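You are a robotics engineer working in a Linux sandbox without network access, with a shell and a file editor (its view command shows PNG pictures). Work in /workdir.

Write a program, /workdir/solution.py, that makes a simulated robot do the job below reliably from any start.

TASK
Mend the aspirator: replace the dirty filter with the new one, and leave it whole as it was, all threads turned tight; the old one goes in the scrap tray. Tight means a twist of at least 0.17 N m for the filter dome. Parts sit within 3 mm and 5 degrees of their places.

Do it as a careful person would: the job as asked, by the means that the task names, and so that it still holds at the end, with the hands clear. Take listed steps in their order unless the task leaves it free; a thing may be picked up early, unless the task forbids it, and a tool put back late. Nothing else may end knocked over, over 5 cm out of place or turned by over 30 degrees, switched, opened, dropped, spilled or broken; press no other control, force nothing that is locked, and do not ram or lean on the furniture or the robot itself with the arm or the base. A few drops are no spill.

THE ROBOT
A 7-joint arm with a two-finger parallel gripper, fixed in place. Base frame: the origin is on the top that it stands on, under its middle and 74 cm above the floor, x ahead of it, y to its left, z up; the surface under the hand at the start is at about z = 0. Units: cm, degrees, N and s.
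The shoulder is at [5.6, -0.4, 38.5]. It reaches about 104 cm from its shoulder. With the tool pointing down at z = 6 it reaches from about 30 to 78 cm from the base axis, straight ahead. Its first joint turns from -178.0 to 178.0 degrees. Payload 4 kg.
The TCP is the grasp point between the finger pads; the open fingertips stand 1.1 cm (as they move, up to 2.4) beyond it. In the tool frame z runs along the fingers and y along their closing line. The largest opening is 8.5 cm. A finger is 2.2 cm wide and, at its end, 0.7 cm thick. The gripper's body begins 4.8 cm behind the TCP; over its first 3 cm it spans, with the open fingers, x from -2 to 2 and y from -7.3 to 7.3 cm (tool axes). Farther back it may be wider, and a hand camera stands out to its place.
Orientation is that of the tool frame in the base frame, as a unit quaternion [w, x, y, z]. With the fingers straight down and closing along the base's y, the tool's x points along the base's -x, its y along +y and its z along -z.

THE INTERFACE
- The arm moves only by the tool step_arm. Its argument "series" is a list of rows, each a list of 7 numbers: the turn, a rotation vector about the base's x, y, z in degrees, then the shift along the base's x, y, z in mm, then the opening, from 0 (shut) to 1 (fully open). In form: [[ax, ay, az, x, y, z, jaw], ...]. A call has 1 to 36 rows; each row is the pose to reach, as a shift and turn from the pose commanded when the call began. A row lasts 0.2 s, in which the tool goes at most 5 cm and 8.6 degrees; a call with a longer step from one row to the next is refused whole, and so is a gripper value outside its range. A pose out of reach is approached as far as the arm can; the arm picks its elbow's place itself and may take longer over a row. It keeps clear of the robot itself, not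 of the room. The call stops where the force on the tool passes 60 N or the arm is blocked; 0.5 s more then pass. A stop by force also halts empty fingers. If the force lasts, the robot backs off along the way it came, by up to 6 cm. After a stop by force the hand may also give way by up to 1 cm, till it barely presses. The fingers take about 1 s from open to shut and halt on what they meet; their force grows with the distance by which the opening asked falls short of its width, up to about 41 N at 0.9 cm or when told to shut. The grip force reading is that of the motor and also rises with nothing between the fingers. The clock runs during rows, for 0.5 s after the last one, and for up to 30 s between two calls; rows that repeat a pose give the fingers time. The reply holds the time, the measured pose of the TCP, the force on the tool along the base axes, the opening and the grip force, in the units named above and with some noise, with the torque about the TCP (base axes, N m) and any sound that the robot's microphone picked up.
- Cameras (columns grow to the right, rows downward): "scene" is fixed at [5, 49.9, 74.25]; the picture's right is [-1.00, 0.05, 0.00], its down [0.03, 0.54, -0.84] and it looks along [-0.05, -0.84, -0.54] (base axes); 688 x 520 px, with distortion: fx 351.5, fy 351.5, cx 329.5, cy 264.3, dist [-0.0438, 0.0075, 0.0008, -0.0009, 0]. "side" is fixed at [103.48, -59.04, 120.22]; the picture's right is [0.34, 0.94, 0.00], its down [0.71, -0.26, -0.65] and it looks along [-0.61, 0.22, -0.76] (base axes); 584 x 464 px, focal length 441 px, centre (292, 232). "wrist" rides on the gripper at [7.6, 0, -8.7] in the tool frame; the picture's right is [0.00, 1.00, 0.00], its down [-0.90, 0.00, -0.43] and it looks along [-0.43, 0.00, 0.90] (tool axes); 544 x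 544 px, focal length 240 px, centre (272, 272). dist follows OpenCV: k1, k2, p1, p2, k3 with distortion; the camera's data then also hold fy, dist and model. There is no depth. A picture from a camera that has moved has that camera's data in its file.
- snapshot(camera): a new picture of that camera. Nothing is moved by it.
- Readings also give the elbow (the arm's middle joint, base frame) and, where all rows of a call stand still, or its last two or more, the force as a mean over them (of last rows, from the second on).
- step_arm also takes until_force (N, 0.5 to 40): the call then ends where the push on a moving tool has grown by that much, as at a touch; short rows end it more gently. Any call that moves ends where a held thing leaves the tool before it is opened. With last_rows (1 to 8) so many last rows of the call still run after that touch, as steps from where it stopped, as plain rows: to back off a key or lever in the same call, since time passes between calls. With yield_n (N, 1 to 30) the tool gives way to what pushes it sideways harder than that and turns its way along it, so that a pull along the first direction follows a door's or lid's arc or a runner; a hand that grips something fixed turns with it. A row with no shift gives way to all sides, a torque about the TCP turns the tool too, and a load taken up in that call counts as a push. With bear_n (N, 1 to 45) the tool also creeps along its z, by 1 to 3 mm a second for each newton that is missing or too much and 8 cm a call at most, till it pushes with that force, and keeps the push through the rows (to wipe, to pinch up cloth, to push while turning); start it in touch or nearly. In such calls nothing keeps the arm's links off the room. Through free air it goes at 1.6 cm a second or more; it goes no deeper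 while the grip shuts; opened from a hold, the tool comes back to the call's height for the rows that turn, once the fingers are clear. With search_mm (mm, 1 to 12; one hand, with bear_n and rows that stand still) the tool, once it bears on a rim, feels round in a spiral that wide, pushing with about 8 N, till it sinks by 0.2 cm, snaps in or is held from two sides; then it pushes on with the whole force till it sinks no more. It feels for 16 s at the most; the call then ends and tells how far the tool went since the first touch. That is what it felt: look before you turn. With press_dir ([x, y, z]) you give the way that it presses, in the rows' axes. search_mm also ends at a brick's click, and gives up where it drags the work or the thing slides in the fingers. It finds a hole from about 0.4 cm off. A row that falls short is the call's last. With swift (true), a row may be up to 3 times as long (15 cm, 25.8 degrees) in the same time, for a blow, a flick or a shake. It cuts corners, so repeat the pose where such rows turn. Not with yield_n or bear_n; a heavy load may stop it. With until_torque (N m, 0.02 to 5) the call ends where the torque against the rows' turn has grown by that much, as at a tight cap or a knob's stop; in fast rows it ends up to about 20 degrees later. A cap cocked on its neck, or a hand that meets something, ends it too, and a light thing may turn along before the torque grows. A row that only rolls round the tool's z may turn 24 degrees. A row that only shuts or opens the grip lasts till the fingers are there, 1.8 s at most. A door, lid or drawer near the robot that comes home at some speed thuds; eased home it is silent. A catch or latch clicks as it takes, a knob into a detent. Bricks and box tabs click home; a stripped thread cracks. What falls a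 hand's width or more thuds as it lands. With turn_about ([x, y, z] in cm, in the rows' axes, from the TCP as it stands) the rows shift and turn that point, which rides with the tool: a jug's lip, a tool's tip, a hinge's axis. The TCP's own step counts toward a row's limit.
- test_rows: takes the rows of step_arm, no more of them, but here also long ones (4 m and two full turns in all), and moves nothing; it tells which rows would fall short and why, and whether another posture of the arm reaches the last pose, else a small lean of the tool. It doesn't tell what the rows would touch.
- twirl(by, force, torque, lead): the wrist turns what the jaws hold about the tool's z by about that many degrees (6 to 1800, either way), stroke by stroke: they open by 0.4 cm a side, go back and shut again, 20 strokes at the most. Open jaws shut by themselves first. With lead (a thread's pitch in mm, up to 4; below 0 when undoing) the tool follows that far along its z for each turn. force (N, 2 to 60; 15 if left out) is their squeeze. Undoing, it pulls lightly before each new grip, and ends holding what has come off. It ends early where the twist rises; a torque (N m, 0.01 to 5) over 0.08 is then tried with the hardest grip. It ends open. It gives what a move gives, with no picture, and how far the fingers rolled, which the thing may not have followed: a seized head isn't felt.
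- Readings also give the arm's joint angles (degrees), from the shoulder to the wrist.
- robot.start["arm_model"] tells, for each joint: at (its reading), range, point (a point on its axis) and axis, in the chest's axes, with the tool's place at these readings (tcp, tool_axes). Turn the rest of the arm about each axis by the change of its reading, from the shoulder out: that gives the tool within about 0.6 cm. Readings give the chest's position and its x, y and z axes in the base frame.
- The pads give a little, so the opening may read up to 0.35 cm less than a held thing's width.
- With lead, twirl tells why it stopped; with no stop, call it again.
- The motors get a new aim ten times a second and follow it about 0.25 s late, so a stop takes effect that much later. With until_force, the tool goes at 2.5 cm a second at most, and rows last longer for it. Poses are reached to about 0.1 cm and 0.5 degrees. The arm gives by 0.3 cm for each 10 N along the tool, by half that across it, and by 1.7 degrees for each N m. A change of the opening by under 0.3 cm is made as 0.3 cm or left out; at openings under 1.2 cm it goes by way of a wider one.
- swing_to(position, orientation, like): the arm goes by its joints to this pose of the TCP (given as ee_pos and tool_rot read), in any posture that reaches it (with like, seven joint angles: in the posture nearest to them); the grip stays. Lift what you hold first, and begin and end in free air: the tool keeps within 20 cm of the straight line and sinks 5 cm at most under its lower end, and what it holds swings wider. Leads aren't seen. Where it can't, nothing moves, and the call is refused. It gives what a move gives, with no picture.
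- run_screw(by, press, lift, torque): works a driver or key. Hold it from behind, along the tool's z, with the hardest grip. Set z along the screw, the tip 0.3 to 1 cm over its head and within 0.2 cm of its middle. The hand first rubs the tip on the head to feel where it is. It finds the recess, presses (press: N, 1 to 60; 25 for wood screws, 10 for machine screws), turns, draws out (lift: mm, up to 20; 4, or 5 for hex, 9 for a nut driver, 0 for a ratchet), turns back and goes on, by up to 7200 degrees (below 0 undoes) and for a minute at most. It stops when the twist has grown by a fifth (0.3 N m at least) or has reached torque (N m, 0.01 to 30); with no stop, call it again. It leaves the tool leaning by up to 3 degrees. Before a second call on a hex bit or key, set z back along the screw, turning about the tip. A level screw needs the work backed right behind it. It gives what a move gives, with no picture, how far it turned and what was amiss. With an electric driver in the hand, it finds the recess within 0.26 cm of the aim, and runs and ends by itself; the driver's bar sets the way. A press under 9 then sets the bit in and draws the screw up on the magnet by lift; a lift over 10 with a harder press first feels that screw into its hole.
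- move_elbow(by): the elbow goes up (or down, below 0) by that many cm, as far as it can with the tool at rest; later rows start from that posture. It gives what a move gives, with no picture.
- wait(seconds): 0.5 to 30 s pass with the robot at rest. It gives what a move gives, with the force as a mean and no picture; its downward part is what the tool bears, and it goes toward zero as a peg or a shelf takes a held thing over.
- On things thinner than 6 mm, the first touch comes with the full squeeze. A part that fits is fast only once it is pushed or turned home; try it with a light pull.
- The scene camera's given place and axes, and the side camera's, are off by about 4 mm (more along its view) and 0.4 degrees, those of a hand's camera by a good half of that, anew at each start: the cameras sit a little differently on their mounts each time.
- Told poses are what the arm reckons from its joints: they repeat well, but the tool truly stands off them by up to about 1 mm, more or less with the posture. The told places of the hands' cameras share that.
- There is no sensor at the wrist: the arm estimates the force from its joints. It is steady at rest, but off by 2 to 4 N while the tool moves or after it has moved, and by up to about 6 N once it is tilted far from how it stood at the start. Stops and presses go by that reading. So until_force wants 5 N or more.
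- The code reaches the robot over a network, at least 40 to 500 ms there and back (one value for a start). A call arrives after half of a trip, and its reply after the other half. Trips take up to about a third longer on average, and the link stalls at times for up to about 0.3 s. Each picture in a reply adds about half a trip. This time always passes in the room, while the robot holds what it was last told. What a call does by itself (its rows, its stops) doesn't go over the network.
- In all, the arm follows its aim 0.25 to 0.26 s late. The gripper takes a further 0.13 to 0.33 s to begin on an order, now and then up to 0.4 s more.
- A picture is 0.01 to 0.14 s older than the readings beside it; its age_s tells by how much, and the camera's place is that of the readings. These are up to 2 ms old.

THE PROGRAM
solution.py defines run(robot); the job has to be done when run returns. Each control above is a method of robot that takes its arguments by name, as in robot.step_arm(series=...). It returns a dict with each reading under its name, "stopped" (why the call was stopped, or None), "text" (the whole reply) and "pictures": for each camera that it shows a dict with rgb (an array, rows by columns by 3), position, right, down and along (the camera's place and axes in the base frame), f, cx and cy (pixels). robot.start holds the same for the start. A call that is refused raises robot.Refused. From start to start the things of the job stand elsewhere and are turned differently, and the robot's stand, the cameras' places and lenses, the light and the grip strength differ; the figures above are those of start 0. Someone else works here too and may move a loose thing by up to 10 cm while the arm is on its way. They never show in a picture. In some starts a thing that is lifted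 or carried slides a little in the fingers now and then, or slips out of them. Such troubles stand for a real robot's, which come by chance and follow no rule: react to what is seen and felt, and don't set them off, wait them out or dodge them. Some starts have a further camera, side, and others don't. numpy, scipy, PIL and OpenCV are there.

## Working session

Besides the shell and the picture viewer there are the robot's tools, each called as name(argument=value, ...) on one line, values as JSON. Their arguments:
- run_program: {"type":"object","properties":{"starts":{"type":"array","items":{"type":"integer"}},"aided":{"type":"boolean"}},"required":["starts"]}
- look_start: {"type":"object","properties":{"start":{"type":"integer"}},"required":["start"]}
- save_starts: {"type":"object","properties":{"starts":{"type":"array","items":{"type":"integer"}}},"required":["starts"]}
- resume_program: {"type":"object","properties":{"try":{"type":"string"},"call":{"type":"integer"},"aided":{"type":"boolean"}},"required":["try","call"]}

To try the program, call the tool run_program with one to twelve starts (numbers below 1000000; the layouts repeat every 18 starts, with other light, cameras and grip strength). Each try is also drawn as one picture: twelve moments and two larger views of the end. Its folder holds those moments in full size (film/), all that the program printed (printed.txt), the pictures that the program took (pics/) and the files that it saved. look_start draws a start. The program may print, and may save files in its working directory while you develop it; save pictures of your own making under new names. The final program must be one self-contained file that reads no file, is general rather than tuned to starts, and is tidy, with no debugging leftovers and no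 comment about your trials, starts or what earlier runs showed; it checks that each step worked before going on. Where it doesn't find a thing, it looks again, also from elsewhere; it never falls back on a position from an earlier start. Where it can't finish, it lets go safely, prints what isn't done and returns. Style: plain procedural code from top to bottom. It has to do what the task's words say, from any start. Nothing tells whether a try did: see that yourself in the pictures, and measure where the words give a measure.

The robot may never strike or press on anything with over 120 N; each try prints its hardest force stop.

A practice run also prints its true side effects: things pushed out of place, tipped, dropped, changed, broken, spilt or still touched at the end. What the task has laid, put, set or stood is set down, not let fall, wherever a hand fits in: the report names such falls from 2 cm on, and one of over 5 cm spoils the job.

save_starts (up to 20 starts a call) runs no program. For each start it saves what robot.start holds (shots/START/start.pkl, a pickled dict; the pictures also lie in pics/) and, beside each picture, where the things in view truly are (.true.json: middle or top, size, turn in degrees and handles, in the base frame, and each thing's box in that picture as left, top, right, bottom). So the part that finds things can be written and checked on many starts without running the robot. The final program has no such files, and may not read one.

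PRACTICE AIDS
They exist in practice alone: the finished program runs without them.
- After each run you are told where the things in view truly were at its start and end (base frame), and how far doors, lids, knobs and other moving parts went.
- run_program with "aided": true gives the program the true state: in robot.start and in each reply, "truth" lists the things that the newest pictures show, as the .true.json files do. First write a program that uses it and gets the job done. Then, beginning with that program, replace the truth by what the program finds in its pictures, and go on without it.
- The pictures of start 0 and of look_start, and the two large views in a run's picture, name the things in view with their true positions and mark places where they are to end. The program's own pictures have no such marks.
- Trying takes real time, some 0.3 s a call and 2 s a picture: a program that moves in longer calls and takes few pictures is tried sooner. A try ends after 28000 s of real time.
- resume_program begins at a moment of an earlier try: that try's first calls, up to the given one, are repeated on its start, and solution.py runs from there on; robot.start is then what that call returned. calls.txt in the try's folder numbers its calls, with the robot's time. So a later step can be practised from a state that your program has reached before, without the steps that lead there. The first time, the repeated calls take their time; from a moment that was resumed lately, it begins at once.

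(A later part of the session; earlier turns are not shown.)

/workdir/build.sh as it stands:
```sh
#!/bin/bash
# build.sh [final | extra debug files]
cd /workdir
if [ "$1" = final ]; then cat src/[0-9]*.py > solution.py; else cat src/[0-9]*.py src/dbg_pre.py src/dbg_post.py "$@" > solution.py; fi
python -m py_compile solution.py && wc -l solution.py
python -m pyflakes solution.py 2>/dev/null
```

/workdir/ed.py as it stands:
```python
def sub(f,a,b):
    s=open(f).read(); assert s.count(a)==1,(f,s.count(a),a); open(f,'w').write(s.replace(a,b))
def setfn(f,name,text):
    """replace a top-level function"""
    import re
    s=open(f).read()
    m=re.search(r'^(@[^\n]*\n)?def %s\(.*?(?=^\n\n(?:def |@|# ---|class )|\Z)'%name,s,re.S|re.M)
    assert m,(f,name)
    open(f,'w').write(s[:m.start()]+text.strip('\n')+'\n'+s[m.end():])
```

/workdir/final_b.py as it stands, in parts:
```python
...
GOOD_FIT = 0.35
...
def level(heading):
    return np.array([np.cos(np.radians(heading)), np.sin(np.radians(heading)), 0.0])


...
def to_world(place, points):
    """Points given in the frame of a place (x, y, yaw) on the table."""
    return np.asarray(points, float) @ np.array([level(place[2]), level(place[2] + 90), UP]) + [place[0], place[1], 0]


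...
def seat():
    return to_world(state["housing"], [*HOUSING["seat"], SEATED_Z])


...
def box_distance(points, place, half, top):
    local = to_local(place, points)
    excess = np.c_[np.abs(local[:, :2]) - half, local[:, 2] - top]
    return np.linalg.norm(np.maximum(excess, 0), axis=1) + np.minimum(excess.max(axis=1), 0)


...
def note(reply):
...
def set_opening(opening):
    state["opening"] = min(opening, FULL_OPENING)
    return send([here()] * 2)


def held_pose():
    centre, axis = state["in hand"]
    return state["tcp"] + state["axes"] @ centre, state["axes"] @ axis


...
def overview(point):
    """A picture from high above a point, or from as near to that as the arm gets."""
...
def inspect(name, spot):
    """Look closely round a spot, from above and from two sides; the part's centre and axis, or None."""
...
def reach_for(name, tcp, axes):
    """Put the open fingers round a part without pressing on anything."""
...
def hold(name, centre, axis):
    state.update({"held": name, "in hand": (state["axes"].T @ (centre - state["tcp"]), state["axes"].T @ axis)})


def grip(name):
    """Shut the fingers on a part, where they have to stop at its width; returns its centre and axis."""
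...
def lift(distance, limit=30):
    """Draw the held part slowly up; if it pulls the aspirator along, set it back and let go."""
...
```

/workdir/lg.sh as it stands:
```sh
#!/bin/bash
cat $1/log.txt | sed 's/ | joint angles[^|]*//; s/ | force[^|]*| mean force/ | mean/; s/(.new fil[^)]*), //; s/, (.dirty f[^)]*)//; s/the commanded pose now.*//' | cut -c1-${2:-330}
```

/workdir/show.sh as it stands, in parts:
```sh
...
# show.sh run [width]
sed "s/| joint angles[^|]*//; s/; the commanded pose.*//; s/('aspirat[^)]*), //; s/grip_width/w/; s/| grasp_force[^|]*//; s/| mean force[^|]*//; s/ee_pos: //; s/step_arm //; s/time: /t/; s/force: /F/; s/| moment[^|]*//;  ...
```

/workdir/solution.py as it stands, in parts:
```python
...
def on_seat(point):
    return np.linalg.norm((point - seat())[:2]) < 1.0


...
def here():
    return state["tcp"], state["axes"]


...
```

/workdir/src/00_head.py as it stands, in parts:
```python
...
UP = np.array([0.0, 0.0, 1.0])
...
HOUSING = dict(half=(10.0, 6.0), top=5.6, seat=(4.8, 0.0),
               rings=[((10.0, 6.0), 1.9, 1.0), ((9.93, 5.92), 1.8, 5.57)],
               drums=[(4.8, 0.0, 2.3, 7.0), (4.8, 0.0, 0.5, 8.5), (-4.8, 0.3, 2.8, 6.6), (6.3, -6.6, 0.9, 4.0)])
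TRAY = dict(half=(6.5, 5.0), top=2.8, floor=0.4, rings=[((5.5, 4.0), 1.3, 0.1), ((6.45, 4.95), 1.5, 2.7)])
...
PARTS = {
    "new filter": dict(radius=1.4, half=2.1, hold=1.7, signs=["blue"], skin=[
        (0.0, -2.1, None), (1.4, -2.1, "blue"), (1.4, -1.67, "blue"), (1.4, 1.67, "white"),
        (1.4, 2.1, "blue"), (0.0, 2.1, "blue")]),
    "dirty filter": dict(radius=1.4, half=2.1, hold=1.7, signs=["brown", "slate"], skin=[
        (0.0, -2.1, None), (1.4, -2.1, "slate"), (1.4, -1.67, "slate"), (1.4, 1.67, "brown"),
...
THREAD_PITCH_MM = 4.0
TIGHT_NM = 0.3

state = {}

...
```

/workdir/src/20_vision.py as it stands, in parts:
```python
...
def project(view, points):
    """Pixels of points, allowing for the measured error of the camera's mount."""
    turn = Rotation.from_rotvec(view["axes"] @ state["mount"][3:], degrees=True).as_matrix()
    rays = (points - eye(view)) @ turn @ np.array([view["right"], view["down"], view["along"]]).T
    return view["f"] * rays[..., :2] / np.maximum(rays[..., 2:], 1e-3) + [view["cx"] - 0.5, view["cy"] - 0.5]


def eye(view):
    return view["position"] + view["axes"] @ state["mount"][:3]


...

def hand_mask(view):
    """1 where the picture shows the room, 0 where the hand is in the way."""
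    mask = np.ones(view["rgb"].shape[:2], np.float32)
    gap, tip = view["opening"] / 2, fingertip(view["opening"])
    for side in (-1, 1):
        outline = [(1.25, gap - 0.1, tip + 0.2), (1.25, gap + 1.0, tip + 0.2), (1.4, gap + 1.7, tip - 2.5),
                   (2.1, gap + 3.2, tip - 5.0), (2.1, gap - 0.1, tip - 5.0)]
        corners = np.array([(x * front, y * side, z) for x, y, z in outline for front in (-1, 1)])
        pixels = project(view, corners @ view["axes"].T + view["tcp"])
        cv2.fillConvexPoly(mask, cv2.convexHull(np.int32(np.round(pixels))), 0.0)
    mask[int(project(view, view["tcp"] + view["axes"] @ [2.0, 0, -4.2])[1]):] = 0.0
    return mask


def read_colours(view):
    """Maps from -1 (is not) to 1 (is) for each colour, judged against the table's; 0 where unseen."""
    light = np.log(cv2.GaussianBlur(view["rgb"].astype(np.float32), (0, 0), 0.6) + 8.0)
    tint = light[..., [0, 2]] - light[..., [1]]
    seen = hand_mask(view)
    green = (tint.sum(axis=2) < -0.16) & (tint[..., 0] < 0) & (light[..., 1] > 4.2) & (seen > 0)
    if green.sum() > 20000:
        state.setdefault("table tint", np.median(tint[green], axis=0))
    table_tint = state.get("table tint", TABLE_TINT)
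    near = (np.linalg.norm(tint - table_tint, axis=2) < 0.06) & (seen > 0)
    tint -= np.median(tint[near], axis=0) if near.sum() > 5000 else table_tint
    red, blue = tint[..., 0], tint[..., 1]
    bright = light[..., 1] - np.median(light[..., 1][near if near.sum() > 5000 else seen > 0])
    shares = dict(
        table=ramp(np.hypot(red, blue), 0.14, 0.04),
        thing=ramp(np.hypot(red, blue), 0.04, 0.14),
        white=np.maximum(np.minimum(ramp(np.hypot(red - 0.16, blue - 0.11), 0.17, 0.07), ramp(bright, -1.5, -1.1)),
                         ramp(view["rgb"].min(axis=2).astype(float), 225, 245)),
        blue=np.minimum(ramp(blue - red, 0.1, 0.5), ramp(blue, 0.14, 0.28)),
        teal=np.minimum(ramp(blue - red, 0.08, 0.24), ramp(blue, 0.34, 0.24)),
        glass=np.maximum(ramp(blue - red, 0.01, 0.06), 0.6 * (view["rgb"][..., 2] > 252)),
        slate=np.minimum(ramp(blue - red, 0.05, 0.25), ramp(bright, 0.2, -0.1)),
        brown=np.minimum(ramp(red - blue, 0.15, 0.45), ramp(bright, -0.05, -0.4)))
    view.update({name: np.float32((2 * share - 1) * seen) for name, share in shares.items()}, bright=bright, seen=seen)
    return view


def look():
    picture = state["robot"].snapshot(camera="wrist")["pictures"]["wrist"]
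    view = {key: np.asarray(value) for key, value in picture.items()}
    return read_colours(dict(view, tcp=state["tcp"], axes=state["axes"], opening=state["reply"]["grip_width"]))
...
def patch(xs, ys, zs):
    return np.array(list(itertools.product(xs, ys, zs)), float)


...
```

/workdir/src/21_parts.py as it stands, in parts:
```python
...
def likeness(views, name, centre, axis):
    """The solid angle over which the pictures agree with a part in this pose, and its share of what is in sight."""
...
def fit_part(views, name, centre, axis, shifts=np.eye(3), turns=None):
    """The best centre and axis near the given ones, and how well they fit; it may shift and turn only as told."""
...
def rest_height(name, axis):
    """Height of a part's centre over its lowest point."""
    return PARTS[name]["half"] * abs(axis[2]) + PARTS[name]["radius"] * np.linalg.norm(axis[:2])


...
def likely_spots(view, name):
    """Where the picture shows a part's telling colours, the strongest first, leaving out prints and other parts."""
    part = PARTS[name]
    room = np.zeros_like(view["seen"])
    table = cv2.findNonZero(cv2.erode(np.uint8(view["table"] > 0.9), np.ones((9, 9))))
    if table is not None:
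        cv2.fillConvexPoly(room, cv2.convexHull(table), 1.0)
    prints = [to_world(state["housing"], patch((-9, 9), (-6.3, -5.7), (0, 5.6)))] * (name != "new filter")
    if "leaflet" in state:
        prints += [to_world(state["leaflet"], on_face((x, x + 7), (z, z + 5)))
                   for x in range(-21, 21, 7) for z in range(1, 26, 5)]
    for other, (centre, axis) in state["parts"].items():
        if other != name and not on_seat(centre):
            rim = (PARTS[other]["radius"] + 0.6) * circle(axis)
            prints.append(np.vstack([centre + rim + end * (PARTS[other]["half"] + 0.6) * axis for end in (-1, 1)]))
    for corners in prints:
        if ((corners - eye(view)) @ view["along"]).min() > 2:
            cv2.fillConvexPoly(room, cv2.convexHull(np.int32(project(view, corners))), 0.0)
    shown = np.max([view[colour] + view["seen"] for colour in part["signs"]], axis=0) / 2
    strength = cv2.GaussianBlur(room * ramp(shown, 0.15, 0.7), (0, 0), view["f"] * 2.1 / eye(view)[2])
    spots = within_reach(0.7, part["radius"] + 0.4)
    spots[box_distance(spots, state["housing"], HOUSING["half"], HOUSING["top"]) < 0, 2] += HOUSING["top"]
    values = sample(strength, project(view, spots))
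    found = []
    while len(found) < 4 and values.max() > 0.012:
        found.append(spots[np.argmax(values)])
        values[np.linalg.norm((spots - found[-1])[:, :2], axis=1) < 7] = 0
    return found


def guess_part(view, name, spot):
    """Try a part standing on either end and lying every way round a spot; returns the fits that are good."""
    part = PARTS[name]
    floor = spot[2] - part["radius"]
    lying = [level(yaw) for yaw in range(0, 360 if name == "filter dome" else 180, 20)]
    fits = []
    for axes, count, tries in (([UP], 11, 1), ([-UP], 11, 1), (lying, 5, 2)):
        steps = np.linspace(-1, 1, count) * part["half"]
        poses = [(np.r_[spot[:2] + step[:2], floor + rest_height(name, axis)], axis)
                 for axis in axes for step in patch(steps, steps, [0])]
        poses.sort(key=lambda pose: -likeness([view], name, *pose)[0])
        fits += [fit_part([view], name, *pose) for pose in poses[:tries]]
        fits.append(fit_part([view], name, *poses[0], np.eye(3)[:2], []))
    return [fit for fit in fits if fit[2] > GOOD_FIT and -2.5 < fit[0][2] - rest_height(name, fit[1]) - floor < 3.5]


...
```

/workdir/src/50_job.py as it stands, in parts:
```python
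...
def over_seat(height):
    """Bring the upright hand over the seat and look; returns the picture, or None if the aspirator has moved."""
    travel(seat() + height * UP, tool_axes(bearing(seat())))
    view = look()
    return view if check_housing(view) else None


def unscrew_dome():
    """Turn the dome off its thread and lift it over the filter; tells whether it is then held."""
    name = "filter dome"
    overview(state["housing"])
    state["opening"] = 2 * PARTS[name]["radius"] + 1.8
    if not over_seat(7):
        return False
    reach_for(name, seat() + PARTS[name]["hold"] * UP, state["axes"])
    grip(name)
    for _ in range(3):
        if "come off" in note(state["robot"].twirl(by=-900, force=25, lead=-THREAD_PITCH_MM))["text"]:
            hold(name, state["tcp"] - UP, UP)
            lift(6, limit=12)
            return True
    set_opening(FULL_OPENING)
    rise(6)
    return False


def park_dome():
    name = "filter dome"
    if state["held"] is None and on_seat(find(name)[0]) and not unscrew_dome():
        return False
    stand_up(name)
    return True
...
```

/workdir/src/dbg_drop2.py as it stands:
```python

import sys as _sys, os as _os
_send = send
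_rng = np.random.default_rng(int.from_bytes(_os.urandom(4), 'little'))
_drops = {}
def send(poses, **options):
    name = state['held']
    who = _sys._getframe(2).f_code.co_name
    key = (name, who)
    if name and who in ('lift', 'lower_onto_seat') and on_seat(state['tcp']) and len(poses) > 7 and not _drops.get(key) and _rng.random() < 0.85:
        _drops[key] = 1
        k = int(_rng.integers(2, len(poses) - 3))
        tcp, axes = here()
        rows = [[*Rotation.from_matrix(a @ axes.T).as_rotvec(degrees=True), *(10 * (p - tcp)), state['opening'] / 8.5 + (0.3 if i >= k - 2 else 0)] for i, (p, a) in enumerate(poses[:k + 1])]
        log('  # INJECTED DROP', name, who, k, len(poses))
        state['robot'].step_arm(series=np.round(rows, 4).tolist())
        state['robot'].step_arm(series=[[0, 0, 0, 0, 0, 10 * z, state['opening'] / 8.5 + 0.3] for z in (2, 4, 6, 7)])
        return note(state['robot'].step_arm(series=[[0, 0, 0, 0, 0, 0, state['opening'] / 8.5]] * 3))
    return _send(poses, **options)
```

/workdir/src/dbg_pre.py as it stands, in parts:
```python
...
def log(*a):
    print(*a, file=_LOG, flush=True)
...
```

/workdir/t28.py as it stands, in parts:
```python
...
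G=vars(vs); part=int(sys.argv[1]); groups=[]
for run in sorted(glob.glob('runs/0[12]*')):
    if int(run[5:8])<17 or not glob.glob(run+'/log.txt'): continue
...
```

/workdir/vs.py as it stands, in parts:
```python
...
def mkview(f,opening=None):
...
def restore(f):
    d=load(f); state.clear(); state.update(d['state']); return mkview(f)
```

```bash
cd /workdir && cp -r src src_bak_b && python - <<'EOF'
from ed import *
setfn('src/50_job.py','unscrew_dome','''
def unscrew_dome():
    """Turn the dome off its thread and lift it over the filter; tells whether it is then held.

    A dome that sits loose at the thread's start does not turn back, but follows a light pull.
    """
    name = "filter dome"
    overview(state["housing"])
    opening = state["opening"] = 2 * PARTS[name]["radius"] + 1.8
    if not over_seat(7):
        return False
    reach_for(name, np.r_[seat()[:2], state["parts"][name][0][2] + PARTS[name]["hold"]], state["axes"])
    grip(name)
    for _ in range(3):
        stopped = note(state["robot"].twirl(by=-900, force=25, lead=-THREAD_PITCH_MM, torque=UNDO_NM))["stopped"]
        if stopped:
            break
    if "come off" not in (stopped or ""):
        set_opening(opening)
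        grip(name)
    hold(name, state["tcp"] - UP, UP)
    lift(6, limit=12)
    return True
''')
sub('src/00_head.py','TIGHT_NM = 0.3\n','TIGHT_NM = 0.3\nUNDO_NM = 0.8  # more would turn the whole aspirator\n')
sub('src/00_head.py','(1.4, 1.67, "white")','(1.4, 1.67, "pleats")')
sub('src/20_vision.py','''def hand_mask(view):''','''def paint(view, image, corners, value):
    """Fill the part of an image that a convex body with these corners covers."""
    if ((corners - eye(view)) @ view["along"]).min() > 2:
        cv2.fillConvexPoly(image, cv2.convexHull(np.int32(project(view, corners))), value)


def hand_mask(view):''')
sub('src/20_vision.py','''    """Maps from -1 (is not) to 1 (is) for each colour, judged against the table's; 0 where unseen."""
''','''    """Maps from -1 (is not) to 1 (is) for each colour, judged against the table's; 0 where unseen.

    In front of the white housing and tray, white says little for the new filter's pleats.
    """
''')
sub('src/20_vision.py','''bright=bright, seen=seen)
    return view
''','''bright=bright, seen=seen)
    ceiling = np.ones_like(seen)
    for thing, shape in (("housing", HOUSING), ("tray", TRAY)):
        if thing in state:
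            paint(view, ceiling, to_world(state[thing], patch((-1, 1), (-1, 1), (0, 1)) * [*shape["half"], shape["top"]]), CEIL)
    return dict(view, pleats=np.minimum(view["white"], ceiling))
''')
sub('src/21_parts.py','''        if ((corners - eye(view)) @ view["along"]).min() > 2:
            cv2.fillConvexPoly(room, cv2.convexHull(np.int32(project(view, corners))), 0.0)
''','''        paint(view, room, corners, 0.0)
''')
EOF
cat > t31.py <<'EOF'
# replay inspections of the new filter near the housing or tray, and other fits there
from vs import *
import vs,pickle,sys,time,collections
G=vars(vs); G['CEIL']=float(sys.argv[1]); groups=[]; singles=[]
for run in sorted(glob.glob('runs/0[123]*')):
    if int(run[5:8])<17 or int(run[5:8])>30 or not glob.glob(run+'/log.txt'): continue
    cur=[]
    for l in open(run+'/log.txt'):
        w=l.split()
        if len(w)>3 and w[1]=='SNAP':
            f='%s/snap_%03d.pkl'%(run,int(w[2]))
            if 'inspect' in w[3]: cur.append(f)
            elif w[3].startswith(('look<fit_new','look<over_seat<lower_onto_seat<fit_new')): singles.append((w[3].split('<')[1],f))
        if l.startswith('  # inspect ('):
            if len(cur)>=2 and 'new filter' in l: groups.append(cur)
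            cur=[]
name='new filter'; ok=0
for fs in groups:
    v=restore(fs[0]); t=v['truth'].get(name)
    if not t: continue
    c=np.array(t['centre'])
    if min(box_distance(c[None],state['housing'],HOUSING['half'],99)[0],box_distance(c[None],state['tray'],TRAY['half'],99)[0])>4: continue
    vv=[v]+[mkview(f) for f in fs[1:]]; views=iter(vv+[None]*2)
    G['look_at']=lambda *a: next(views)
    r=inspect(name,np.r_[v['position'][:2],v['position'][2]-19])
    tilt=r and np.degrees(np.arccos(r[1][2]))
    if r is None or np.linalg.norm(r[0]-c)>0.4 or abs(tilt-t['tilt'])>12: print(fs[0],c,t['tilt'],r and (np.round(r[0],1),np.round(r[1],2),round(likeness(vv,name,*r)[1],2)))
    else: ok+=1; print('ok',round(c[2]),round(likeness(vv,name,*r)[1],2),end='; ')
print('\nok',ok)
res=collections.defaultdict(list)
for who,f in singles:
    v=restore(f); t=v['truth'].get(name)
    if not t: continue
    c=np.array(t['centre'])
    if who=='over_seat':
        ce,ax=held_pose(); s,_,fit=fit_part([v],name,ce,ax,UP[None],[]); res[who].append((fit,s[2]-c[2]))
    else:
        s,_,fit=fit_part([v],name,seat(),UP,np.eye(3)[:2],[]); res[who].append((fit,np.linalg.norm(s-seat())))
for k,r in res.items(): print(k,len(r),np.round(np.percentile(r,[0,10,50,90,100],axis=0).T,2).tolist())
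EOF
(python t31.py 1.0 > a.txt; python t31.py 0.0 >> a.txt ) & python t31.py 0.3 > b.txt; wait; cat a.txt b.txt
```

```text
ok 1 0.83; ok 2 0.64; ok 1 0.78; ok 1 0.79; ok 1 0.81; runs/020_start6/snap_015.pkl [  4.2 -50.7   7.2] 90 (array([  6.2, -52.4,   3. ]), array([ 0.67, -0.72, -0.17]), np.float64(0.53))
ok 1 0.85; ok 1 0.71; ok 1 0.83; ok 1 0.85; ok 2 0.66; ok 1 0.84; runs/030_start12/snap_046.pkl [28.5 52.2  9.2] 0 (array([29.4, 53.6,  9.7]), array([-0.39, -0.66,  0.64]), np.float64(0.81))
runs/030_start12/snap_051.pkl [28.5 52.2  9.2] 0 (array([29.4, 53.7,  9.7]), array([-0.39, -0.66,  0.65]), np.float64(0.8))
runs/030_start12/snap_056.pkl [28.5 52.1  9.2] 0 (array([29.4, 53.6,  9.5]), array([-0.38, -0.64,  0.67]), np.float64(0.81))
runs/030_start12/snap_061.pkl [28.4 52.1  9.2] 0 (array([28.1, 50.2, 10.1]), array([0.19, 0.83, 0.52]), np.float64(0.77))
runs/030_start6/snap_031.pkl [ 10.5 -62.9   9.2] 0 (array([ 10.3, -61. ,  10. ]), array([ 0.11, -0.81,  0.57]), np.float64(0.78))
runs/030_start6/snap_036.pkl [ 10.5 -63.    9.2] 0 (array([ 10.3, -61.1,  10. ]), array([ 0.12, -0.82,  0.56]), np.float64(0.78))
runs/030_start6/snap_041.pkl [ 10.5 -62.9   9.2] 0 (array([ 10.2, -61. ,  10. ]), array([ 0.15, -0.82,  0.55]), np.float64(0.78))
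runs/030_start6/snap_046.pkl [ 10.5 -63.    9.2] 0 (array([ 10.3, -64.6,   9.7]), array([0.11, 0.75, 0.65]), np.float64(0.81))
runs/030_start6/snap_051.pkl [ 10.4 -62.9   9.2] 0 (array([ 10.2, -61. ,  10.1]), array([ 0.17, -0.82,  0.54]), np.float64(0.78))
runs/030_start6/snap_056.pkl [ 10.5 -63.    9.2] 0 (array([ 10.3, -64.6,   9.7]), array([0.1 , 0.76, 0.64]), np.float64(0.81))
runs/030_start6/snap_061.pkl [ 10.4 -62.9   9.2] 0 (array([ 10.3, -61.1,   9.8]), array([ 0.1 , -0.79,  0.6 ]), np.float64(0.79))
runs/030_start9/snap_040.pkl [46.3 -4.3  9.2] 0 (array([48.2, -4.8, 10.1]), array([-0.86,  0.17,  0.49]), np.float64(0.78))
runs/030_start9/snap_045.pkl [46.3 -4.3  9.2] 0 (array([48.3, -4.9, 10.2]), array([-0.87,  0.2 ,  0.46]), np.float64(0.77))
runs/030_start9/snap_050.pkl [46.3 -4.4  9.2] 0 (array([48.3, -4.8, 10.1]), array([-0.87,  0.15,  0.46]), np.float64(0.78))
runs/030_start9/snap_055.pkl [46.3 -4.4  9.2] 0 (array([48.2, -5. , 10.2]), array([-0.87,  0.23,  0.44]), np.float64(0.77))
runs/030_start9/snap_060.pkl [46.3 -4.4  9.2] 0 (array([48.2, -4.9, 10.2]), array([-0.87,  0.18,  0.47]), np.float64(0.77))
runs/030_start9/snap_065.pkl [46.3 -4.4  9.2] 0 (array([48.2, -4.8, 10.1]), array([-0.86,  0.16,  0.49]), np.float64(0.78))
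runs/030_start9/snap_070.pkl [46.3 -4.4  9.2] 0 (array([48.3, -4.9, 10.2]), array([-0.89,  0.16,  0.44]), np.float64(0.78))

ok 11
over_seat 42 [[0.66, 0.68, 0.76, 0.78, 0.8], [-0.21, -0.15, -0.07, 0.01, 0.1]]
fit_new_filter 39 [[0.72, 0.75, 0.77, 0.78, 0.78], [0.02, 0.04, 0.08, 0.15, 0.18]]
ok 1 0.82; ok 2 0.64; ok 1 0.76; ok 1 0.78; ok 1 0.8; runs/020_start6/snap_015.pkl [  4.2 -50.7   7.2] 90 None
ok 1 0.84; ok 1 0.69; ok 1 0.83; ok 1 0.85; ok 2 0.66; ok 1 0.82; ok 9 0.64; ok 9 0.64; ok 9 0.63; ok 9 0.64; ok 9 0.64; ok 9 0.66; ok 9 0.65; ok 9 0.66; ok 9 0.65; ok 9 0.66; ok 9 0.64; ok 9 0.64; ok 9 0.63; ok 9 0.64; ok 9 0.64; ok 9 0.64; ok 9 0.63; ok 9 0.63; 
ok 29
over_seat 42 [[0.41, 0.44, 0.46, 0.51, 0.54], [-0.21, -0.15, -0.07, -0.0, 0.1]]
fit_new_filter 39 [[0.5, 0.54, 0.56, 0.59, 0.6], [0.02, 0.04, 0.08, 0.15, 0.17]]
ok 1 0.82; ok 2 0.64; ok 1 0.76; ok 1 0.78; ok 1 0.8; runs/020_start6/snap_015.pkl [  4.2 -50.7   7.2] 90 (array([  4.2, -50.8,   2.3]), array([0.02, 0.23, 0.97]), np.float64(0.37))
ok 1 0.85; ok 1 0.7; ok 1 0.83; ok 1 0.85; ok 2 0.66; ok 1 0.82; ok 9 0.71; ok 9 0.71; ok 9 0.7; ok 9 0.71; ok 9 0.71; ok 9 0.72; ok 9 0.71; ok 9 0.72; ok 9 0.71; ok 9 0.72; ok 9 0.7; ok 9 0.7; ok 9 0.7; ok 9 0.7; ok 9 0.7; ok 9 0.7; ok 9 0.7; ok 9 0.69; 
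ok 29
over_seat 42 [[0.5, 0.53, 0.55, 0.58, 0.6], [-0.21, -0.15, -0.07, 0.01, 0.1]]
fit_new_filter 39 [[0.57, 0.61, 0.63, 0.65, 0.65], [0.03, 0.04, 0.08, 0.15, 0.17]]
```

```bash
cd /workdir && python - <<'EOF'
from ed import *
sub('src/20_vision.py','''            paint(view, ceiling, to_world(state[thing], patch((-1, 1), (-1, 1), (0, 1)) * [*shape["half"], shape["top"]]), CEIL)
''','''            corners = patch((-1, 1), (-1, 1), (0, 1)) * [*shape["half"], shape["top"]]
            paint(view, ceiling, to_world(state[thing], corners), 0.3)
''')
setfn('src/21_parts.py','guess_part','''
def guess_on_floor(view, name, spot, floor):
    """Try a part standing on either end and lying every way round a spot; returns the fits that are good."""
    part, ray = PARTS[name], spot - eye(view)
    spot = spot + ray * (floor + part["radius"] - spot[2]) / ray[2]
    lying = [level(yaw) for yaw in range(0, 360 if name == "filter dome" else 180, 20)]
    fits = []
    for axes, count, tries in (([UP], 11, 1), ([-UP], 11, 1), (lying, 5, 2)):
        steps = np.linspace(-1, 1, count) * part["half"]
        poses = [(np.r_[spot[:2] + step[:2], floor + rest_height(name, axis)], axis)
                 for axis in axes for step in patch(steps, steps, [0])]
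        poses.sort(key=lambda pose: -likeness([view], name, *pose)[0])
        fits += [fit_part([view], name, *pose) for pose in poses[:tries]]
        fits.append(fit_part([view], name, *poses[0], np.eye(3)[:2], []))
    return [fit for fit in fits if fit[2] > GOOD_FIT and -2.5 < fit[0][2] - rest_height(name, fit[1]) - floor < 3.5]


def guess_part(view, name, spot):
    """Good fits round a spot; near the housing's edge the part may rest on the table or on the housing."""
    beside = box_distance(spot[None], state["housing"], HOUSING["half"], np.inf)[0]
    floors = [0.0] * bool(beside > -3.5) + [HOUSING["top"]] * bool(beside < 3.5)
    return [fit for floor in floors for fit in guess_on_floor(view, name, spot, floor)]
''')
s=open('t28.py').read().replace("runs/0[12]*","runs/0[123]*").replace("if int(run[5:8])<17 or","if int(run[5:8])<17 or int(run[5:8]) in (31,32) or")
open('t28.py','w').write(s)
EOF
(python t28.py 0 > a.txt & python t28.py 1 > b.txt; wait); cat a.txt b.txt
```

```text
158
runs/019_start10/snap_008.pkl new filter [30.5 25.3  2.3] 90 None
runs/028_start5014/snap_031.pkl filter dome [41.9 52.6  3.3] 0 (array([41.7, 52.6,  3.9]), array([-0.1 , -0.02,  0.99]))
runs/028_start5014/snap_041.pkl filter dome [41.9 52.6  3.3] 0 (array([41.6, 52.6,  3.8]), array([-0.11, -0.02,  0.99]))
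Counter({('new filter', 1): 41, ('new filter', 0): 15, ('filter dome', 1): 6, ('filter dome', 0): 5, ('dirty filter', 0): 4, ('filter dome', 2): 3, ('dirty filter', 1): 2}) 306.3507227897644
158
runs/021_start16/snap_042.pkl filter dome [ 65.1  94.1 -71.4] 90 None
runs/021_start7/snap_041.pkl filter dome [  9.3 -66.2   2.6] 90 (array([  9.6, -66. ,   3.3]), array([-0.8 , -0.57,  0.17]))
runs/028_start5014/snap_026.pkl filter dome [41.9 52.6  3.3] 0 (array([41.7, 52.7,  3.8]), array([-0.12, -0.02,  0.99]))
runs/028_start5014/snap_036.pkl filter dome [41.9 52.6  3.3] 0 (array([41.6, 52.6,  3.8]), array([-0.14, -0.04,  0.99]))
runs/028_start5014/snap_046.pkl filter dome [41.9 52.6  3.3] 0 (array([41.7, 52.7,  3.9]), array([-0.1 , -0.01,  0.99]))
Counter({('new filter', 1): 39, ('new filter', 0): 15, ('dirty filter', 1): 5, ('filter dome', 1): 5, ('filter dome', 0): 4, ('dirty filter', 0): 3, ('filter dome', 2): 3}) 310.5482039451599
```

```bash
cd /workdir && ./build.sh final && python lint.py && ./build.sh src/dbg_drop2.py
```

```text
1285 solution.py
```

run_program(starts=[1,4,6,9,12,14], aided=true)

```text
start 1: the program ran to its end; ended at 370 s after 105 calls; force stops 0; side effects: none; picture: runs/033_start1/film.png
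truly, at the start (base frame, cm): aspirator middle [60.7, -11.2, 4.2], turned 143.0 degrees; new filter middle [70.5, -24.6, 2.3], turned -147.0 degrees; filter dome middle [56.5, -8.8, 9.1], turned 143.0 degrees; dirty filter middle [56.5, -8.8, 9.1], turned 143.0 degrees; scrap tray top [41.9, 0.1, 0.4], turned 133.0 degrees; scrap tray middle [41.9, 0.1, 1.4], turned 133.0 degrees
truly, at the end (base frame, cm): aspirator middle [60.6, -11.2, 4.2], turned 143.0 degrees; new filter middle [56.5, -8.8, 9.1], turned 170.0 degrees; filter dome middle [56.5, -8.8, 9.1], turned -35.0 degrees; dirty filter middle [42.0, 0.2, 2.5], turned 152.0 degrees; scrap tray top [41.9, 0.1, 0.4], turned 133.0 degrees; filter leaflet middle [38.8, -26.6, 13.3], turned 148.0 degrees; scrap tray middle [41.9, 0.1, 1.4], turned 133.0 degrees; filter board middle [69.4, -28.1, 0.5], turned 139.0 degrees
The new filter is in, the dome is tight and the dirty filter is in the scrap tray.

start 4: the program ran to its end; ended at 359 s after 121 calls; force stops 0; side effects: none; picture: runs/033_start4/film.png
truly, at the start (base frame, cm): aspirator middle [61.5, -12.3, 4.2], turned 152.0 degrees; new filter middle [74.4, -27.7, 2.3], turned 42.0 degrees; filter dome middle [57.0, -10.6, 9.1], turned 152.0 degrees; dirty filter middle [57.0, -10.6, 9.1], turned 152.0 degrees; scrap tray top [43.8, -0.5, 0.4], turned 126.0 degrees; scrap tray middle [43.8, -0.5, 1.4], turned 126.0 degrees; filter leaflet middle [40.4, -26.9, 13.3], turned 145.0 degrees
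truly, at the end (base frame, cm): aspirator middle [61.4, -12.3, 4.2], turned 152.0 degrees; new filter middle [56.9, -10.6, 9.1], turned 173.0 degrees; filter dome middle [56.9, -10.6, 9.1], turned -25.0 degrees; dirty filter middle [43.8, -0.5, 2.5], turned 164.0 degrees; scrap tray top [43.8, -0.5, 0.4], turned 126.0 degrees; filter leaflet middle [40.4, -26.9, 13.3], turned 145.0 degrees; scrap tray middle [43.8, -0.5, 1.4], turned 126.0 degrees; filter board middle [74.2, -30.9, 0.5], turned 119.0 degrees
The new filter is in, the dome is tight and the dirty filter is in the scrap tray.

start 6: the program ran to its end; ended at 380 s after 116 calls; force stops 0; side effects: none; picture: runs/033_start6/film.png
truly, at the start (base frame, cm): aspirator middle [6.4, -60.3, 4.2], turned -42.0 degrees; new filter middle [1.1, -36.6, 2.3], turned 21.0 degrees; filter dome middle [10.4, -63.1, 9.1], turned -42.0 degrees; dirty filter middle [10.4, -63.1, 9.1], turned -42.0 degrees; scrap tray top [30.1, -71.0, 0.4], turned -79.0 degrees; filter board middle [-0.4, -39.2, 0.5], turned -39.0 degrees
truly, at the end (base frame, cm): aspirator middle [6.5, -60.1, 4.2], turned -42.0 degrees; new filter middle [10.5, -62.9, 9.1], turned 91.0 degrees; filter dome middle [10.5, -62.9, 9.1], turned 139.0 degrees; dirty filter middle [30.4, -71.2, 2.5], turned -29.0 degrees; scrap tray top [30.1, -71.0, 0.4], turned -79.0 degrees; filter leaflet middle [34.2, -44.8, 13.3], turned -52.0 degrees; scrap tray middle [30.1, -71.0, 1.4], turned -79.0 degrees; filter board middle [-0.4, -39.2, 0.5], turned -39.0 degrees
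The new filter is in, the dome is tight and the dirty filter is in the scrap tray.

start 9: the program ran to its end; ended at 454 s after 138 calls; force stops 0; side effects: none; picture: runs/033_start9/film.png
truly, at the start (base frame, cm): aspirator middle [50.6, -6.7, 4.2], turned 145.0 degrees; new filter middle [64.0, -23.0, 2.3], turned 116.0 degrees; filter dome middle [46.3, -4.4, 9.1], turned 145.0 degrees; dirty filter middle [46.3, -4.4, 9.1], turned 145.0 degrees; scrap tray top [34.1, 4.5, 0.4], turned 135.0 degrees; filter leaflet middle [27.1, -23.8, 13.3], turned 137.0 degrees; filter board middle [61.7, -23.0, 0.5], turned 124.0 degrees; scrap tray middle [34.1, 4.5, 1.4], turned 135.0 degrees
truly, at the end (base frame, cm): aspirator middle [50.5, -6.7, 4.2], turned 143.0 degrees; new filter middle [46.3, -4.3, 9.1], turned -20.0 degrees; filter dome middle [46.3, -4.3, 9.1], turned -32.0 degrees; dirty filter middle [34.1, 4.5, 2.5], turned 160.0 degrees; scrap tray top [34.1, 4.5, 0.4], turned 135.0 degrees; scrap tray middle [34.1, 4.5, 1.4], turned 135.0 degrees; filter leaflet middle [27.1, -23.8, 13.3], turned 137.0 degrees; filter board middle [61.7, -23.0, 0.5], turned 124.0 degrees
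The new filter is in, the dome is tight and the dirty filter is in the scrap tray.

start 12: the program ran to its end; ended at 378 s after 109 calls; force stops 0; side effects: none; picture: runs/033_start12/film.png
truly, at the start (base frame, cm): aspirator middle [31.3, 49.0, 4.2], turned 82.0 degrees; new filter middle [33.5, 32.8, 2.3], turned -98.0 degrees; filter dome middle [31.4, 53.9, 9.1], turned 82.0 degrees; dirty filter middle [31.4, 53.9, 9.1], turned 82.0 degrees; scrap tray top [30.7, 68.9, 0.4], turned 88.0 degrees; filter leaflet middle [6.7, 56.8, 13.3], turned 84.0 degrees; scrap tray middle [30.7, 68.9, 1.4], turned 88.0 degrees; filter board middle [30.2, 31.1, 0.5], turned 101.0 degrees
truly, at the end (base frame, cm): aspirator middle [31.3, 48.9, 4.2], turned 82.0 degrees; new filter middle [31.4, 53.8, 9.1], turned -113.0 degrees; filter dome middle [31.4, 53.8, 9.1], turned -88.0 degrees; dirty filter middle [30.9, 69.3, 2.5], turned 88.0 degrees; scrap tray top [30.7, 68.9, 0.4], turned 88.0 degrees; filter leaflet middle [6.7, 56.8, 13.3], turned 84.0 degrees; scrap tray middle [30.7, 68.9, 1.4], turned 88.0 degrees; filter board middle [30.2, 31.1, 0.5], turned 101.0 degrees
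The new filter is in, the dome is tight and the dirty filter is in the scrap tray.

start 14: the program ran to its end; ended at 437 s after 159 calls; force stops 0; side effects: none; picture: runs/033_start14/film.png
truly, at the start (base frame, cm): aspirator middle [35.7, 48.6, 4.2], turned 97.0 degrees; new filter middle [33.5, 30.5, 2.3], turned -135.0 degrees; filter dome middle [34.6, 53.3, 9.1], turned 97.0 degrees; dirty filter middle [34.6, 53.3, 9.1], turned 97.0 degrees; scrap tray top [32.4, 70.1, 0.4], turned 64.0 degrees; filter leaflet middle [8.7, 60.7, 13.3], turned 77.0 degrees
truly, at the end (base frame, cm): aspirator middle [35.5, 48.5, 4.2], turned 95.0 degrees; new filter middle [34.5, 53.2, 9.1], turned -132.0 degrees; filter dome middle [34.5, 53.2, 9.1], turned -14.0 degrees; dirty filter middle [32.6, 70.2, 2.5], turned 105.0 degrees; scrap tray top [32.4, 70.1, 0.4], turned 64.0 degrees; filter leaflet middle [8.7, 60.7, 13.3], turned 77.0 degrees; scrap tray middle [32.4, 70.1, 1.4], turned 64.0 degrees; filter board middle [32.2, 26.1, 0.5], turned 107.0 degrees
The new filter is in, the dome is tight and the dirty filter is in the scrap tray.
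```

```bash
cd /workdir && python ev.py runs/033_start* | cut -c1-700
```

```text
Traceback (most recent call last):
  File "/workdir/ev.py", line 4, in <module>
    for l in open(run+'/log.txt'):
             ~~~~^^^^^^^^^^^^^^^^
FileNotFoundError: [Errno 2] No such file or directory: 'runs/033_start1/log.txt'
```

```bash
cd /workdir; sed -i '/pyflakes/d' build.sh; ./build.sh final; python lint.py; cp solution.py final_c.py; ./build.sh src/dbg_drop2.py; grep -c "INJECTED" solution.py runs/033_start1/solution.py
```

```text
1285 solution.py
undefined set()
long lines []
1371 solution.py
solution.py:1
runs/033_start1/solution.py:0
```

run_program(starts=[1,4,6,9,12,14], aided=true)

```text
start 1: the program ran to its end; ended at 554 s after 183 calls; force stops 0; side effects: none; picture: runs/034_start1/film.png
truly, at the start (base frame, cm): aspirator middle [60.7, -11.2, 4.2], turned 143.0 degrees; new filter middle [70.5, -24.6, 2.3], turned -147.0 degrees; filter dome middle [56.5, -8.8, 9.1], turned 143.0 degrees; dirty filter middle [56.5, -8.8, 9.1], turned 143.0 degrees; scrap tray top [41.9, 0.1, 0.4], turned 133.0 degrees; scrap tray middle [41.9, 0.1, 1.4], turned 133.0 degrees
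truly, at the end (base frame, cm): aspirator middle [60.9, -11.1, 4.2], turned 149.0 degrees; new filter middle [56.4, -9.2, 9.1], turned 177.0 degrees; filter dome middle [56.4, -9.2, 9.1], turned -37.0 degrees; dirty filter middle [41.9, 0.1, 2.5], turned 150.0 degrees; scrap tray top [41.9, 0.1, 0.4], turned 133.0 degrees; filter leaflet middle [38.8, -26.6, 13.3], turned 148.0 degrees; scrap tray middle [41.9, 0.1, 1.4], turned 133.0 degrees; filter board middle [69.4, -28.1, 0.5], turned 139.0 degrees
The new filter is in, the dome is tight and the dirty filter is in the scrap tray.

start 4: the program ran to its end; ended at 590 s after 246 calls; force stops 0; side effects: none; picture: runs/034_start4/film.png
truly, at the start (base frame, cm): aspirator middle [61.5, -12.3, 4.2], turned 152.0 degrees; new filter middle [74.4, -27.7, 2.3], turned 42.0 degrees; filter dome middle [57.0, -10.6, 9.1], turned 152.0 degrees; dirty filter middle [57.0, -10.6, 9.1], turned 152.0 degrees; scrap tray top [43.8, -0.5, 0.4], turned 126.0 degrees; scrap tray middle [43.8, -0.5, 1.4], turned 126.0 degrees; filter leaflet middle [40.4, -26.9, 13.3], turned 145.0 degrees
truly, at the end (base frame, cm): aspirator middle [61.4, -12.3, 4.2], turned 159.0 degrees; new filter middle [56.7, -11.1, 9.1], turned -176.0 degrees; filter dome middle [56.7, -11.1, 9.1], turned 163.0 degrees; dirty filter middle [43.9, -0.6, 2.5], turned 167.0 degrees; scrap tray top [43.8, -0.5, 0.4], turned 126.0 degrees; filter leaflet middle [40.4, -26.9, 13.3], turned 145.0 degrees; scrap tray middle [43.8, -0.5, 1.4], turned 126.0 degrees; filter board middle [74.2, -30.9, 0.5], turned 119.0 degrees
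The new filter is in, the dome is tight and the dirty filter is in the scrap tray.

start 6: the program ran to its end; ended at 542 s after 196 calls; force stops 0; side effects: none; picture: runs/034_start6/film.png
truly, at the start (base frame, cm): aspirator middle [6.4, -60.3, 4.2], turned -42.0 degrees; new filter middle [1.1, -36.6, 2.3], turned 21.0 degrees; filter dome middle [10.4, -63.1, 9.1], turned -42.0 degrees; dirty filter middle [10.4, -63.1, 9.1], turned -42.0 degrees; scrap tray top [30.1, -71.0, 0.4], turned -79.0 degrees; filter board middle [-0.4, -39.2, 0.5], turned -39.0 degrees
truly, at the end (base frame, cm): aspirator middle [6.5, -60.2, 4.2], turned -39.0 degrees; new filter middle [10.6, -62.7, 9.1], turned 115.0 degrees; filter dome middle [10.6, -62.7, 9.1], turned 136.0 degrees; dirty filter middle [30.2, -71.3, 2.5], turned -29.0 degrees; scrap tray top [30.1, -71.0, 0.4], turned -79.0 degrees; filter leaflet middle [34.2, -44.8, 13.3], turned -52.0 degrees; scrap tray middle [30.1, -71.0, 1.4], turned -79.0 degrees; filter board middle [-0.4, -39.2, 0.5], turned -39.0 degrees
The new filter is in, the dome is tight and the dirty filter is in the scrap tray.

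start 9: the program ran to its end; ended at 558 s after 196 calls; force stops 0; side effects: none; picture: runs/034_start9/film.png
truly, at the start (base frame, cm): aspirator middle [50.6, -6.7, 4.2], turned 145.0 degrees; new filter middle [64.0, -23.0, 2.3], turned 116.0 degrees; filter dome middle [46.3, -4.4, 9.1], turned 145.0 degrees; dirty filter middle [46.3, -4.4, 9.1], turned 145.0 degrees; scrap tray top [34.1, 4.5, 0.4], turned 135.0 degrees; filter leaflet middle [27.1, -23.8, 13.3], turned 137.0 degrees; filter board middle [61.7, -23.0, 0.5], turned 124.0 degrees; scrap tray middle [34.1, 4.5, 1.4], turned 135.0 degrees
truly, at the end (base frame, cm): aspirator middle [50.6, -6.6, 4.2], turned 148.0 degrees; new filter middle [46.2, -4.6, 9.1], turned 177.0 degrees; filter dome middle [46.2, -4.6, 9.1], turned 174.0 degrees; dirty filter middle [34.2, 4.5, 2.5], turned 164.0 degrees; scrap tray top [34.1, 4.5, 0.4], turned 135.0 degrees; scrap tray middle [34.1, 4.5, 1.4], turned 135.0 degrees; filter leaflet middle [27.1, -23.8, 13.3], turned 137.0 degrees; filter board middle [61.7, -23.0, 0.5], turned 124.0 degrees
The new filter is in, the dome is tight and the dirty filter is in the scrap tray.

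start 12: the program ran to its end; ended at 544 s after 194 calls; force stops 0; side effects: none; picture: runs/034_start12/film.png
truly, at the start (base frame, cm): aspirator middle [31.3, 49.0, 4.2], turned 82.0 degrees; new filter middle [33.5, 32.8, 2.3], turned -98.0 degrees; filter dome middle [31.4, 53.9, 9.1], turned 82.0 degrees; dirty filter middle [31.4, 53.9, 9.1], turned 82.0 degrees; scrap tray top [30.7, 68.9, 0.4], turned 88.0 degrees; filter leaflet middle [6.7, 56.8, 13.3], turned 84.0 degrees; scrap tray middle [30.7, 68.9, 1.4], turned 88.0 degrees; filter board middle [30.2, 31.1, 0.5], turned 101.0 degrees
truly, at the end (base frame, cm): aspirator middle [31.2, 49.0, 4.2], turned 84.0 degrees; new filter middle [31.1, 53.9, 9.1], turned -104.0 degrees; filter dome middle [31.1, 53.9, 9.1], turned 54.0 degrees; dirty filter middle [31.1, 69.4, 2.5], turned 81.0 degrees; scrap tray top [30.7, 68.9, 0.4], turned 88.0 degrees; filter leaflet middle [6.7, 56.8, 13.3], turned 84.0 degrees; scrap tray middle [30.7, 68.9, 1.4], turned 88.0 degrees; filter board middle [30.2, 31.1, 0.5], turned 101.0 degrees
The new filter is in, the dome is tight and the dirty filter is in the scrap tray.

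start 14: the program ran to its end; ended at 591 s after 241 calls; force stops 0; side effects: none; picture: runs/034_start14/film.png
truly, at the start (base frame, cm): aspirator middle [35.7, 48.6, 4.2], turned 97.0 degrees; new filter middle [33.5, 30.5, 2.3], turned -135.0 degrees; filter dome middle [34.6, 53.3, 9.1], turned 97.0 degrees; dirty filter middle [34.6, 53.3, 9.1], turned 97.0 degrees; scrap tray top [32.4, 70.1, 0.4], turned 64.0 degrees; filter leaflet middle [8.7, 60.7, 13.3], turned 77.0 degrees
truly, at the end (base frame, cm): aspirator middle [35.4, 48.5, 4.2], turned 104.0 degrees; new filter middle [33.7, 53.0, 9.1], turned -121.0 degrees; filter dome middle [33.7, 53.0, 9.1], turned -51.0 degrees; dirty filter middle [32.7, 70.3, 2.5], turned 106.0 degrees; scrap tray top [32.4, 70.1, 0.4], turned 64.0 degrees; filter leaflet middle [8.7, 60.7, 13.3], turned 77.0 degrees; scrap tray middle [32.4, 70.1, 1.4], turned 64.0 degrees; filter board middle [32.2, 26.1, 0.5], turned 107.0 degrees
The new filter is in, the dome is tight and the dirty filter is in the scrap tray.
```

```bash
cd /workdir && python ev.py runs/034_start* | cut -c1-700; for s in 1 4 14; do echo; grep "twirl" runs/034_start$s/log.txt | sed 's/ | joint angles[^|]*//; s/ | moment[^|]*//; s/ | mean force[^|]*//; s/ | force[^|]*//; s/{[^}]*}//; s/ | grip_width.*fingers/ /' | cut -c1-220;  python - <<EOF
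import re
last=None
for l in open('runs/034_start$s/log.txt'):
    m=re.search(r"\('aspirat', (\[[^\]]*\]), ([-\d.]+)",l)
    if m and m.groups()!=last: last=m.groups(); print('   call',l.split()[0],last)
EOF
done
```

```text
034_start1 insp tw-740 DROP scrap_dirty_filter ! Lost dirty filter insp t11.02 snap@32 DROP screw_dome_on ! Lost filter dome insp tw-2 DROP park_dome ! Lost filter dome screw_dome_on ! Lost filter dome insp tw-2 t10.95 tw701 row3 top14.83
034_start12 insp tw-730 DROP park_dome ! Lost filter dome insp tw-7 DROP scrap_dirty_filter ! Lost dirty filter insp DROP fit_new_filter ! Lost new filter insp DROP fit_new_filter ! Lost new filter insp t11.01 snap@45 t10.95 tw742 row5 top14.85
034_start14 insp tw-730 DROP park_dome ! Lost filter dome insp tw-8 DROP scrap_dirty_filter ! Lost dirty filter insp DROP fit_new_filter ! Lost new filter insp DROP fit_new_filter ! Lost new filter insp t10.93 snap@32 slide[-0.1, 0.0, 0.6] DROP screw_dome_on ! Lost filter dome insp tw-2 t10.95 tw846 row5 top14.8
034_start4 insp tw-740 DROP park_dome ! Lost filter dome insp tw-2 DROP scrap_dirty_filter ! Lost dirty filter insp DROP fit_new_filter ! Lost new filter insp DROP fit_new_filter ! Lost new filter insp t10.93 snap@45 DROP screw_dome_on ! Lost filter dome insp tw-3 t10.86 tw702 row3 top14.82
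034_start6 insp tw-720 DROP scrap_dirty_filter ! Lost dirty filter insp t11.01 snap@20 DROP screw_dome_on ! Lost filter dome insp tw-21 DROP park_dome ! Lost filter dome screw_dome_on ! Lost filter dome insp tw-8 t10.92 tw682 row3 top14.79
034_start9 insp tw-760 DROP park_dome ! Lost filter dome insp tw-10 DROP scrap_dirty_filter ! Lost dirty filter insp DROP fit_new_filter ! Lost new filter insp DROP fit_new_filter ! Lost new filter insp t10.95 snap@32 t10.83 tw696 row3 top14.77

43 twirl unscrew_dome<park_dome<persist 0  time: 167.2 | ee_pos: [56.51, -8.8, 11.55]| grip_width: 5.17 | grasp_force: 36.4| fingers rolled: -740.0 | strokes: 5 | stopped: it has come off its thread and is still held
130 twirl unscrew_dome<park_dome<screw_dome_on<persist 0  time: 370.0 | ee_pos: [56.41, -8.87, 10.71]| grip_width: 6.53 | grasp_force: 0.0| fingers rolled: -2.0 | strokes: 2 | stopped: the twist at the wrist rose to the 
152 twirl unscrew_dome<park_dome<screw_dome_on<persist 0  time: 423.6 | ee_pos: [56.43, -9.11, 10.76]| grip_width: 6.53 | grasp_force: 0.1| fingers rolled: -2.0 | strokes: 2 | stopped: the twist at the wrist rose to the 
171 twirl screw_dome_on<persist 0  time: 528.0 | ee_pos: [56.44, -9.17, 10.13]| grip_width: 6.53 | grasp_force: 0.0| fingers rolled: 701.0 | strokes: 6 | stopped: the twist at the wrist rose to the torque asked for
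   call 3 ('[60.7, -11.2, 4.2]', '143.0')
   call 138 ('[60.7, -11.2, 4.2]', '146.0')
   call 162 ('[60.9, -11.1, 4.2]', '150.0')

56 twirl unscrew_dome<park_dome<persist 0  time: 171.2 | ee_pos: [57.01, -10.71, 11.39]| grip_width: 5.24 | grasp_force: 36.7| fingers rolled: -740.0 | strokes: 5 | stopped: it has come off its thread and is still held
75 twirl unscrew_dome<park_dome<persist 0  time: 217.6 | ee_pos: [56.92, -10.82, 10.64]| grip_width: 6.48 | grasp_force: 0.1| fingers rolled: -2.0 | strokes: 2 | stopped: the twist at the wrist rose to the torque asked f
214 twirl unscrew_dome<park_dome<screw_dome_on<persist 0  time: 469.7 | ee_pos: [56.76, -11.07, 10.64]| grip_width: 6.44 | grasp_force: 0.1| fingers rolled: -3.0 | strokes: 2 | stopped: the twist at the wrist rose to the
234 twirl screw_dome_on<persist 0  time: 568.0 | ee_pos: [56.77, -11.17, 10.2]| grip_width: 6.52 | grasp_force: 0.1| fingers rolled: 702.0 | strokes: 6 | stopped: the twist at the wrist rose to the torque asked for
   call 3 ('[61.5, -12.3, 4.2]', '152.0')
   call 85 ('[61.5, -12.3, 4.2]', '156.0')
   call 97 ('[61.4, -12.3, 4.2]', '156.0')
   call 224 ('[61.4, -12.3, 4.2]', '159.0')

56 twirl unscrew_dome<park_dome<persist 0  time: 166.5 | ee_pos: [34.58, 53.28, 11.35]| grip_width: 5.23 | grasp_force: 42.2| fingers rolled: -730.0 | strokes: 5 | stopped: it has come off its thread and is still held
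75 twirl unscrew_dome<park_dome<persist 0  time: 214.0 | ee_pos: [34.56, 53.27, 10.73]| grip_width: 6.53 | grasp_force: 0.1| fingers rolled: -8.0 | strokes: 2 | stopped: the twist at the wrist rose to the torque asked fo
210 twirl unscrew_dome<park_dome<screw_dome_on<persist 0  time: 457.0 | ee_pos: [33.9, 53.3, 10.72]| grip_width: 6.41 | grasp_force: 0.0| fingers rolled: -2.0 | strokes: 2 | stopped: the twist at the wrist rose to the to
229 twirl screw_dome_on<persist 0  time: 569.0 | ee_pos: [33.65, 52.97, 10.05]| grip_width: 6.41 | grasp_force: 0.1| fingers rolled: 846.0 | strokes: 7 | stopped: the twist at the wrist rose to the torque asked for
   call 3 ('[35.7, 48.6, 4.2]', '97.0')
   call 97 ('[35.5, 48.5, 4.2]', '98.0')
   call 114 ('[35.3, 48.5, 4.2]', '99.0')
   call 220 ('[35.4, 48.5, 4.2]', '104.0')
```

```bash
cd /workdir && cat > src/dbg_drop3.py <<'EOF'

import sys as _sys, os as _os
_send = send
_rng = np.random.default_rng(int.from_bytes(_os.urandom(4), 'little'))
_drops = {}
def send(poses, **options):
    name = state['held']
    who = _sys._getframe(2).f_code.co_name
    key = (name, who)
    if name and who in ('lift', 'set_down') and not on_seat(state['tcp']) and len(poses) > 5 and not _drops.get(key) and (name == 'dirty filter' or _rng.random() < 0.5):
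        _drops[key] = 1
        k = 2 if who == 'set_down' else len(poses) - 1
        tcp, axes = here()
        rows = [[*Rotation.from_matrix(a @ axes.T).as_rotvec(degrees=True), *(10 * (p - tcp)), state['opening'] / 8.5 + (0.3 if i >= k - 2 else 0)] for i, (p, a) in enumerate(poses[:k + 1])]
        log('  # INJECTED DROP', name, who, k, len(poses))
        state['robot'].step_arm(series=np.round(rows, 4).tolist())
        state['robot'].step_arm(series=[[0, 0, 0, 0, 0, 10 * z, state['opening'] / 8.5 + 0.3] for z in (0, 0, 2, 4, 5)])
        return note(state['robot'].step_arm(series=[[0, 0, 0, 0, 0, 0, state['opening'] / 8.5]] * 3))
    return _send(poses, **options)
EOF
./build.sh src/dbg_drop3.py; grep -c INJECTED solution.py
```

```text
1371 solution.py
1
```

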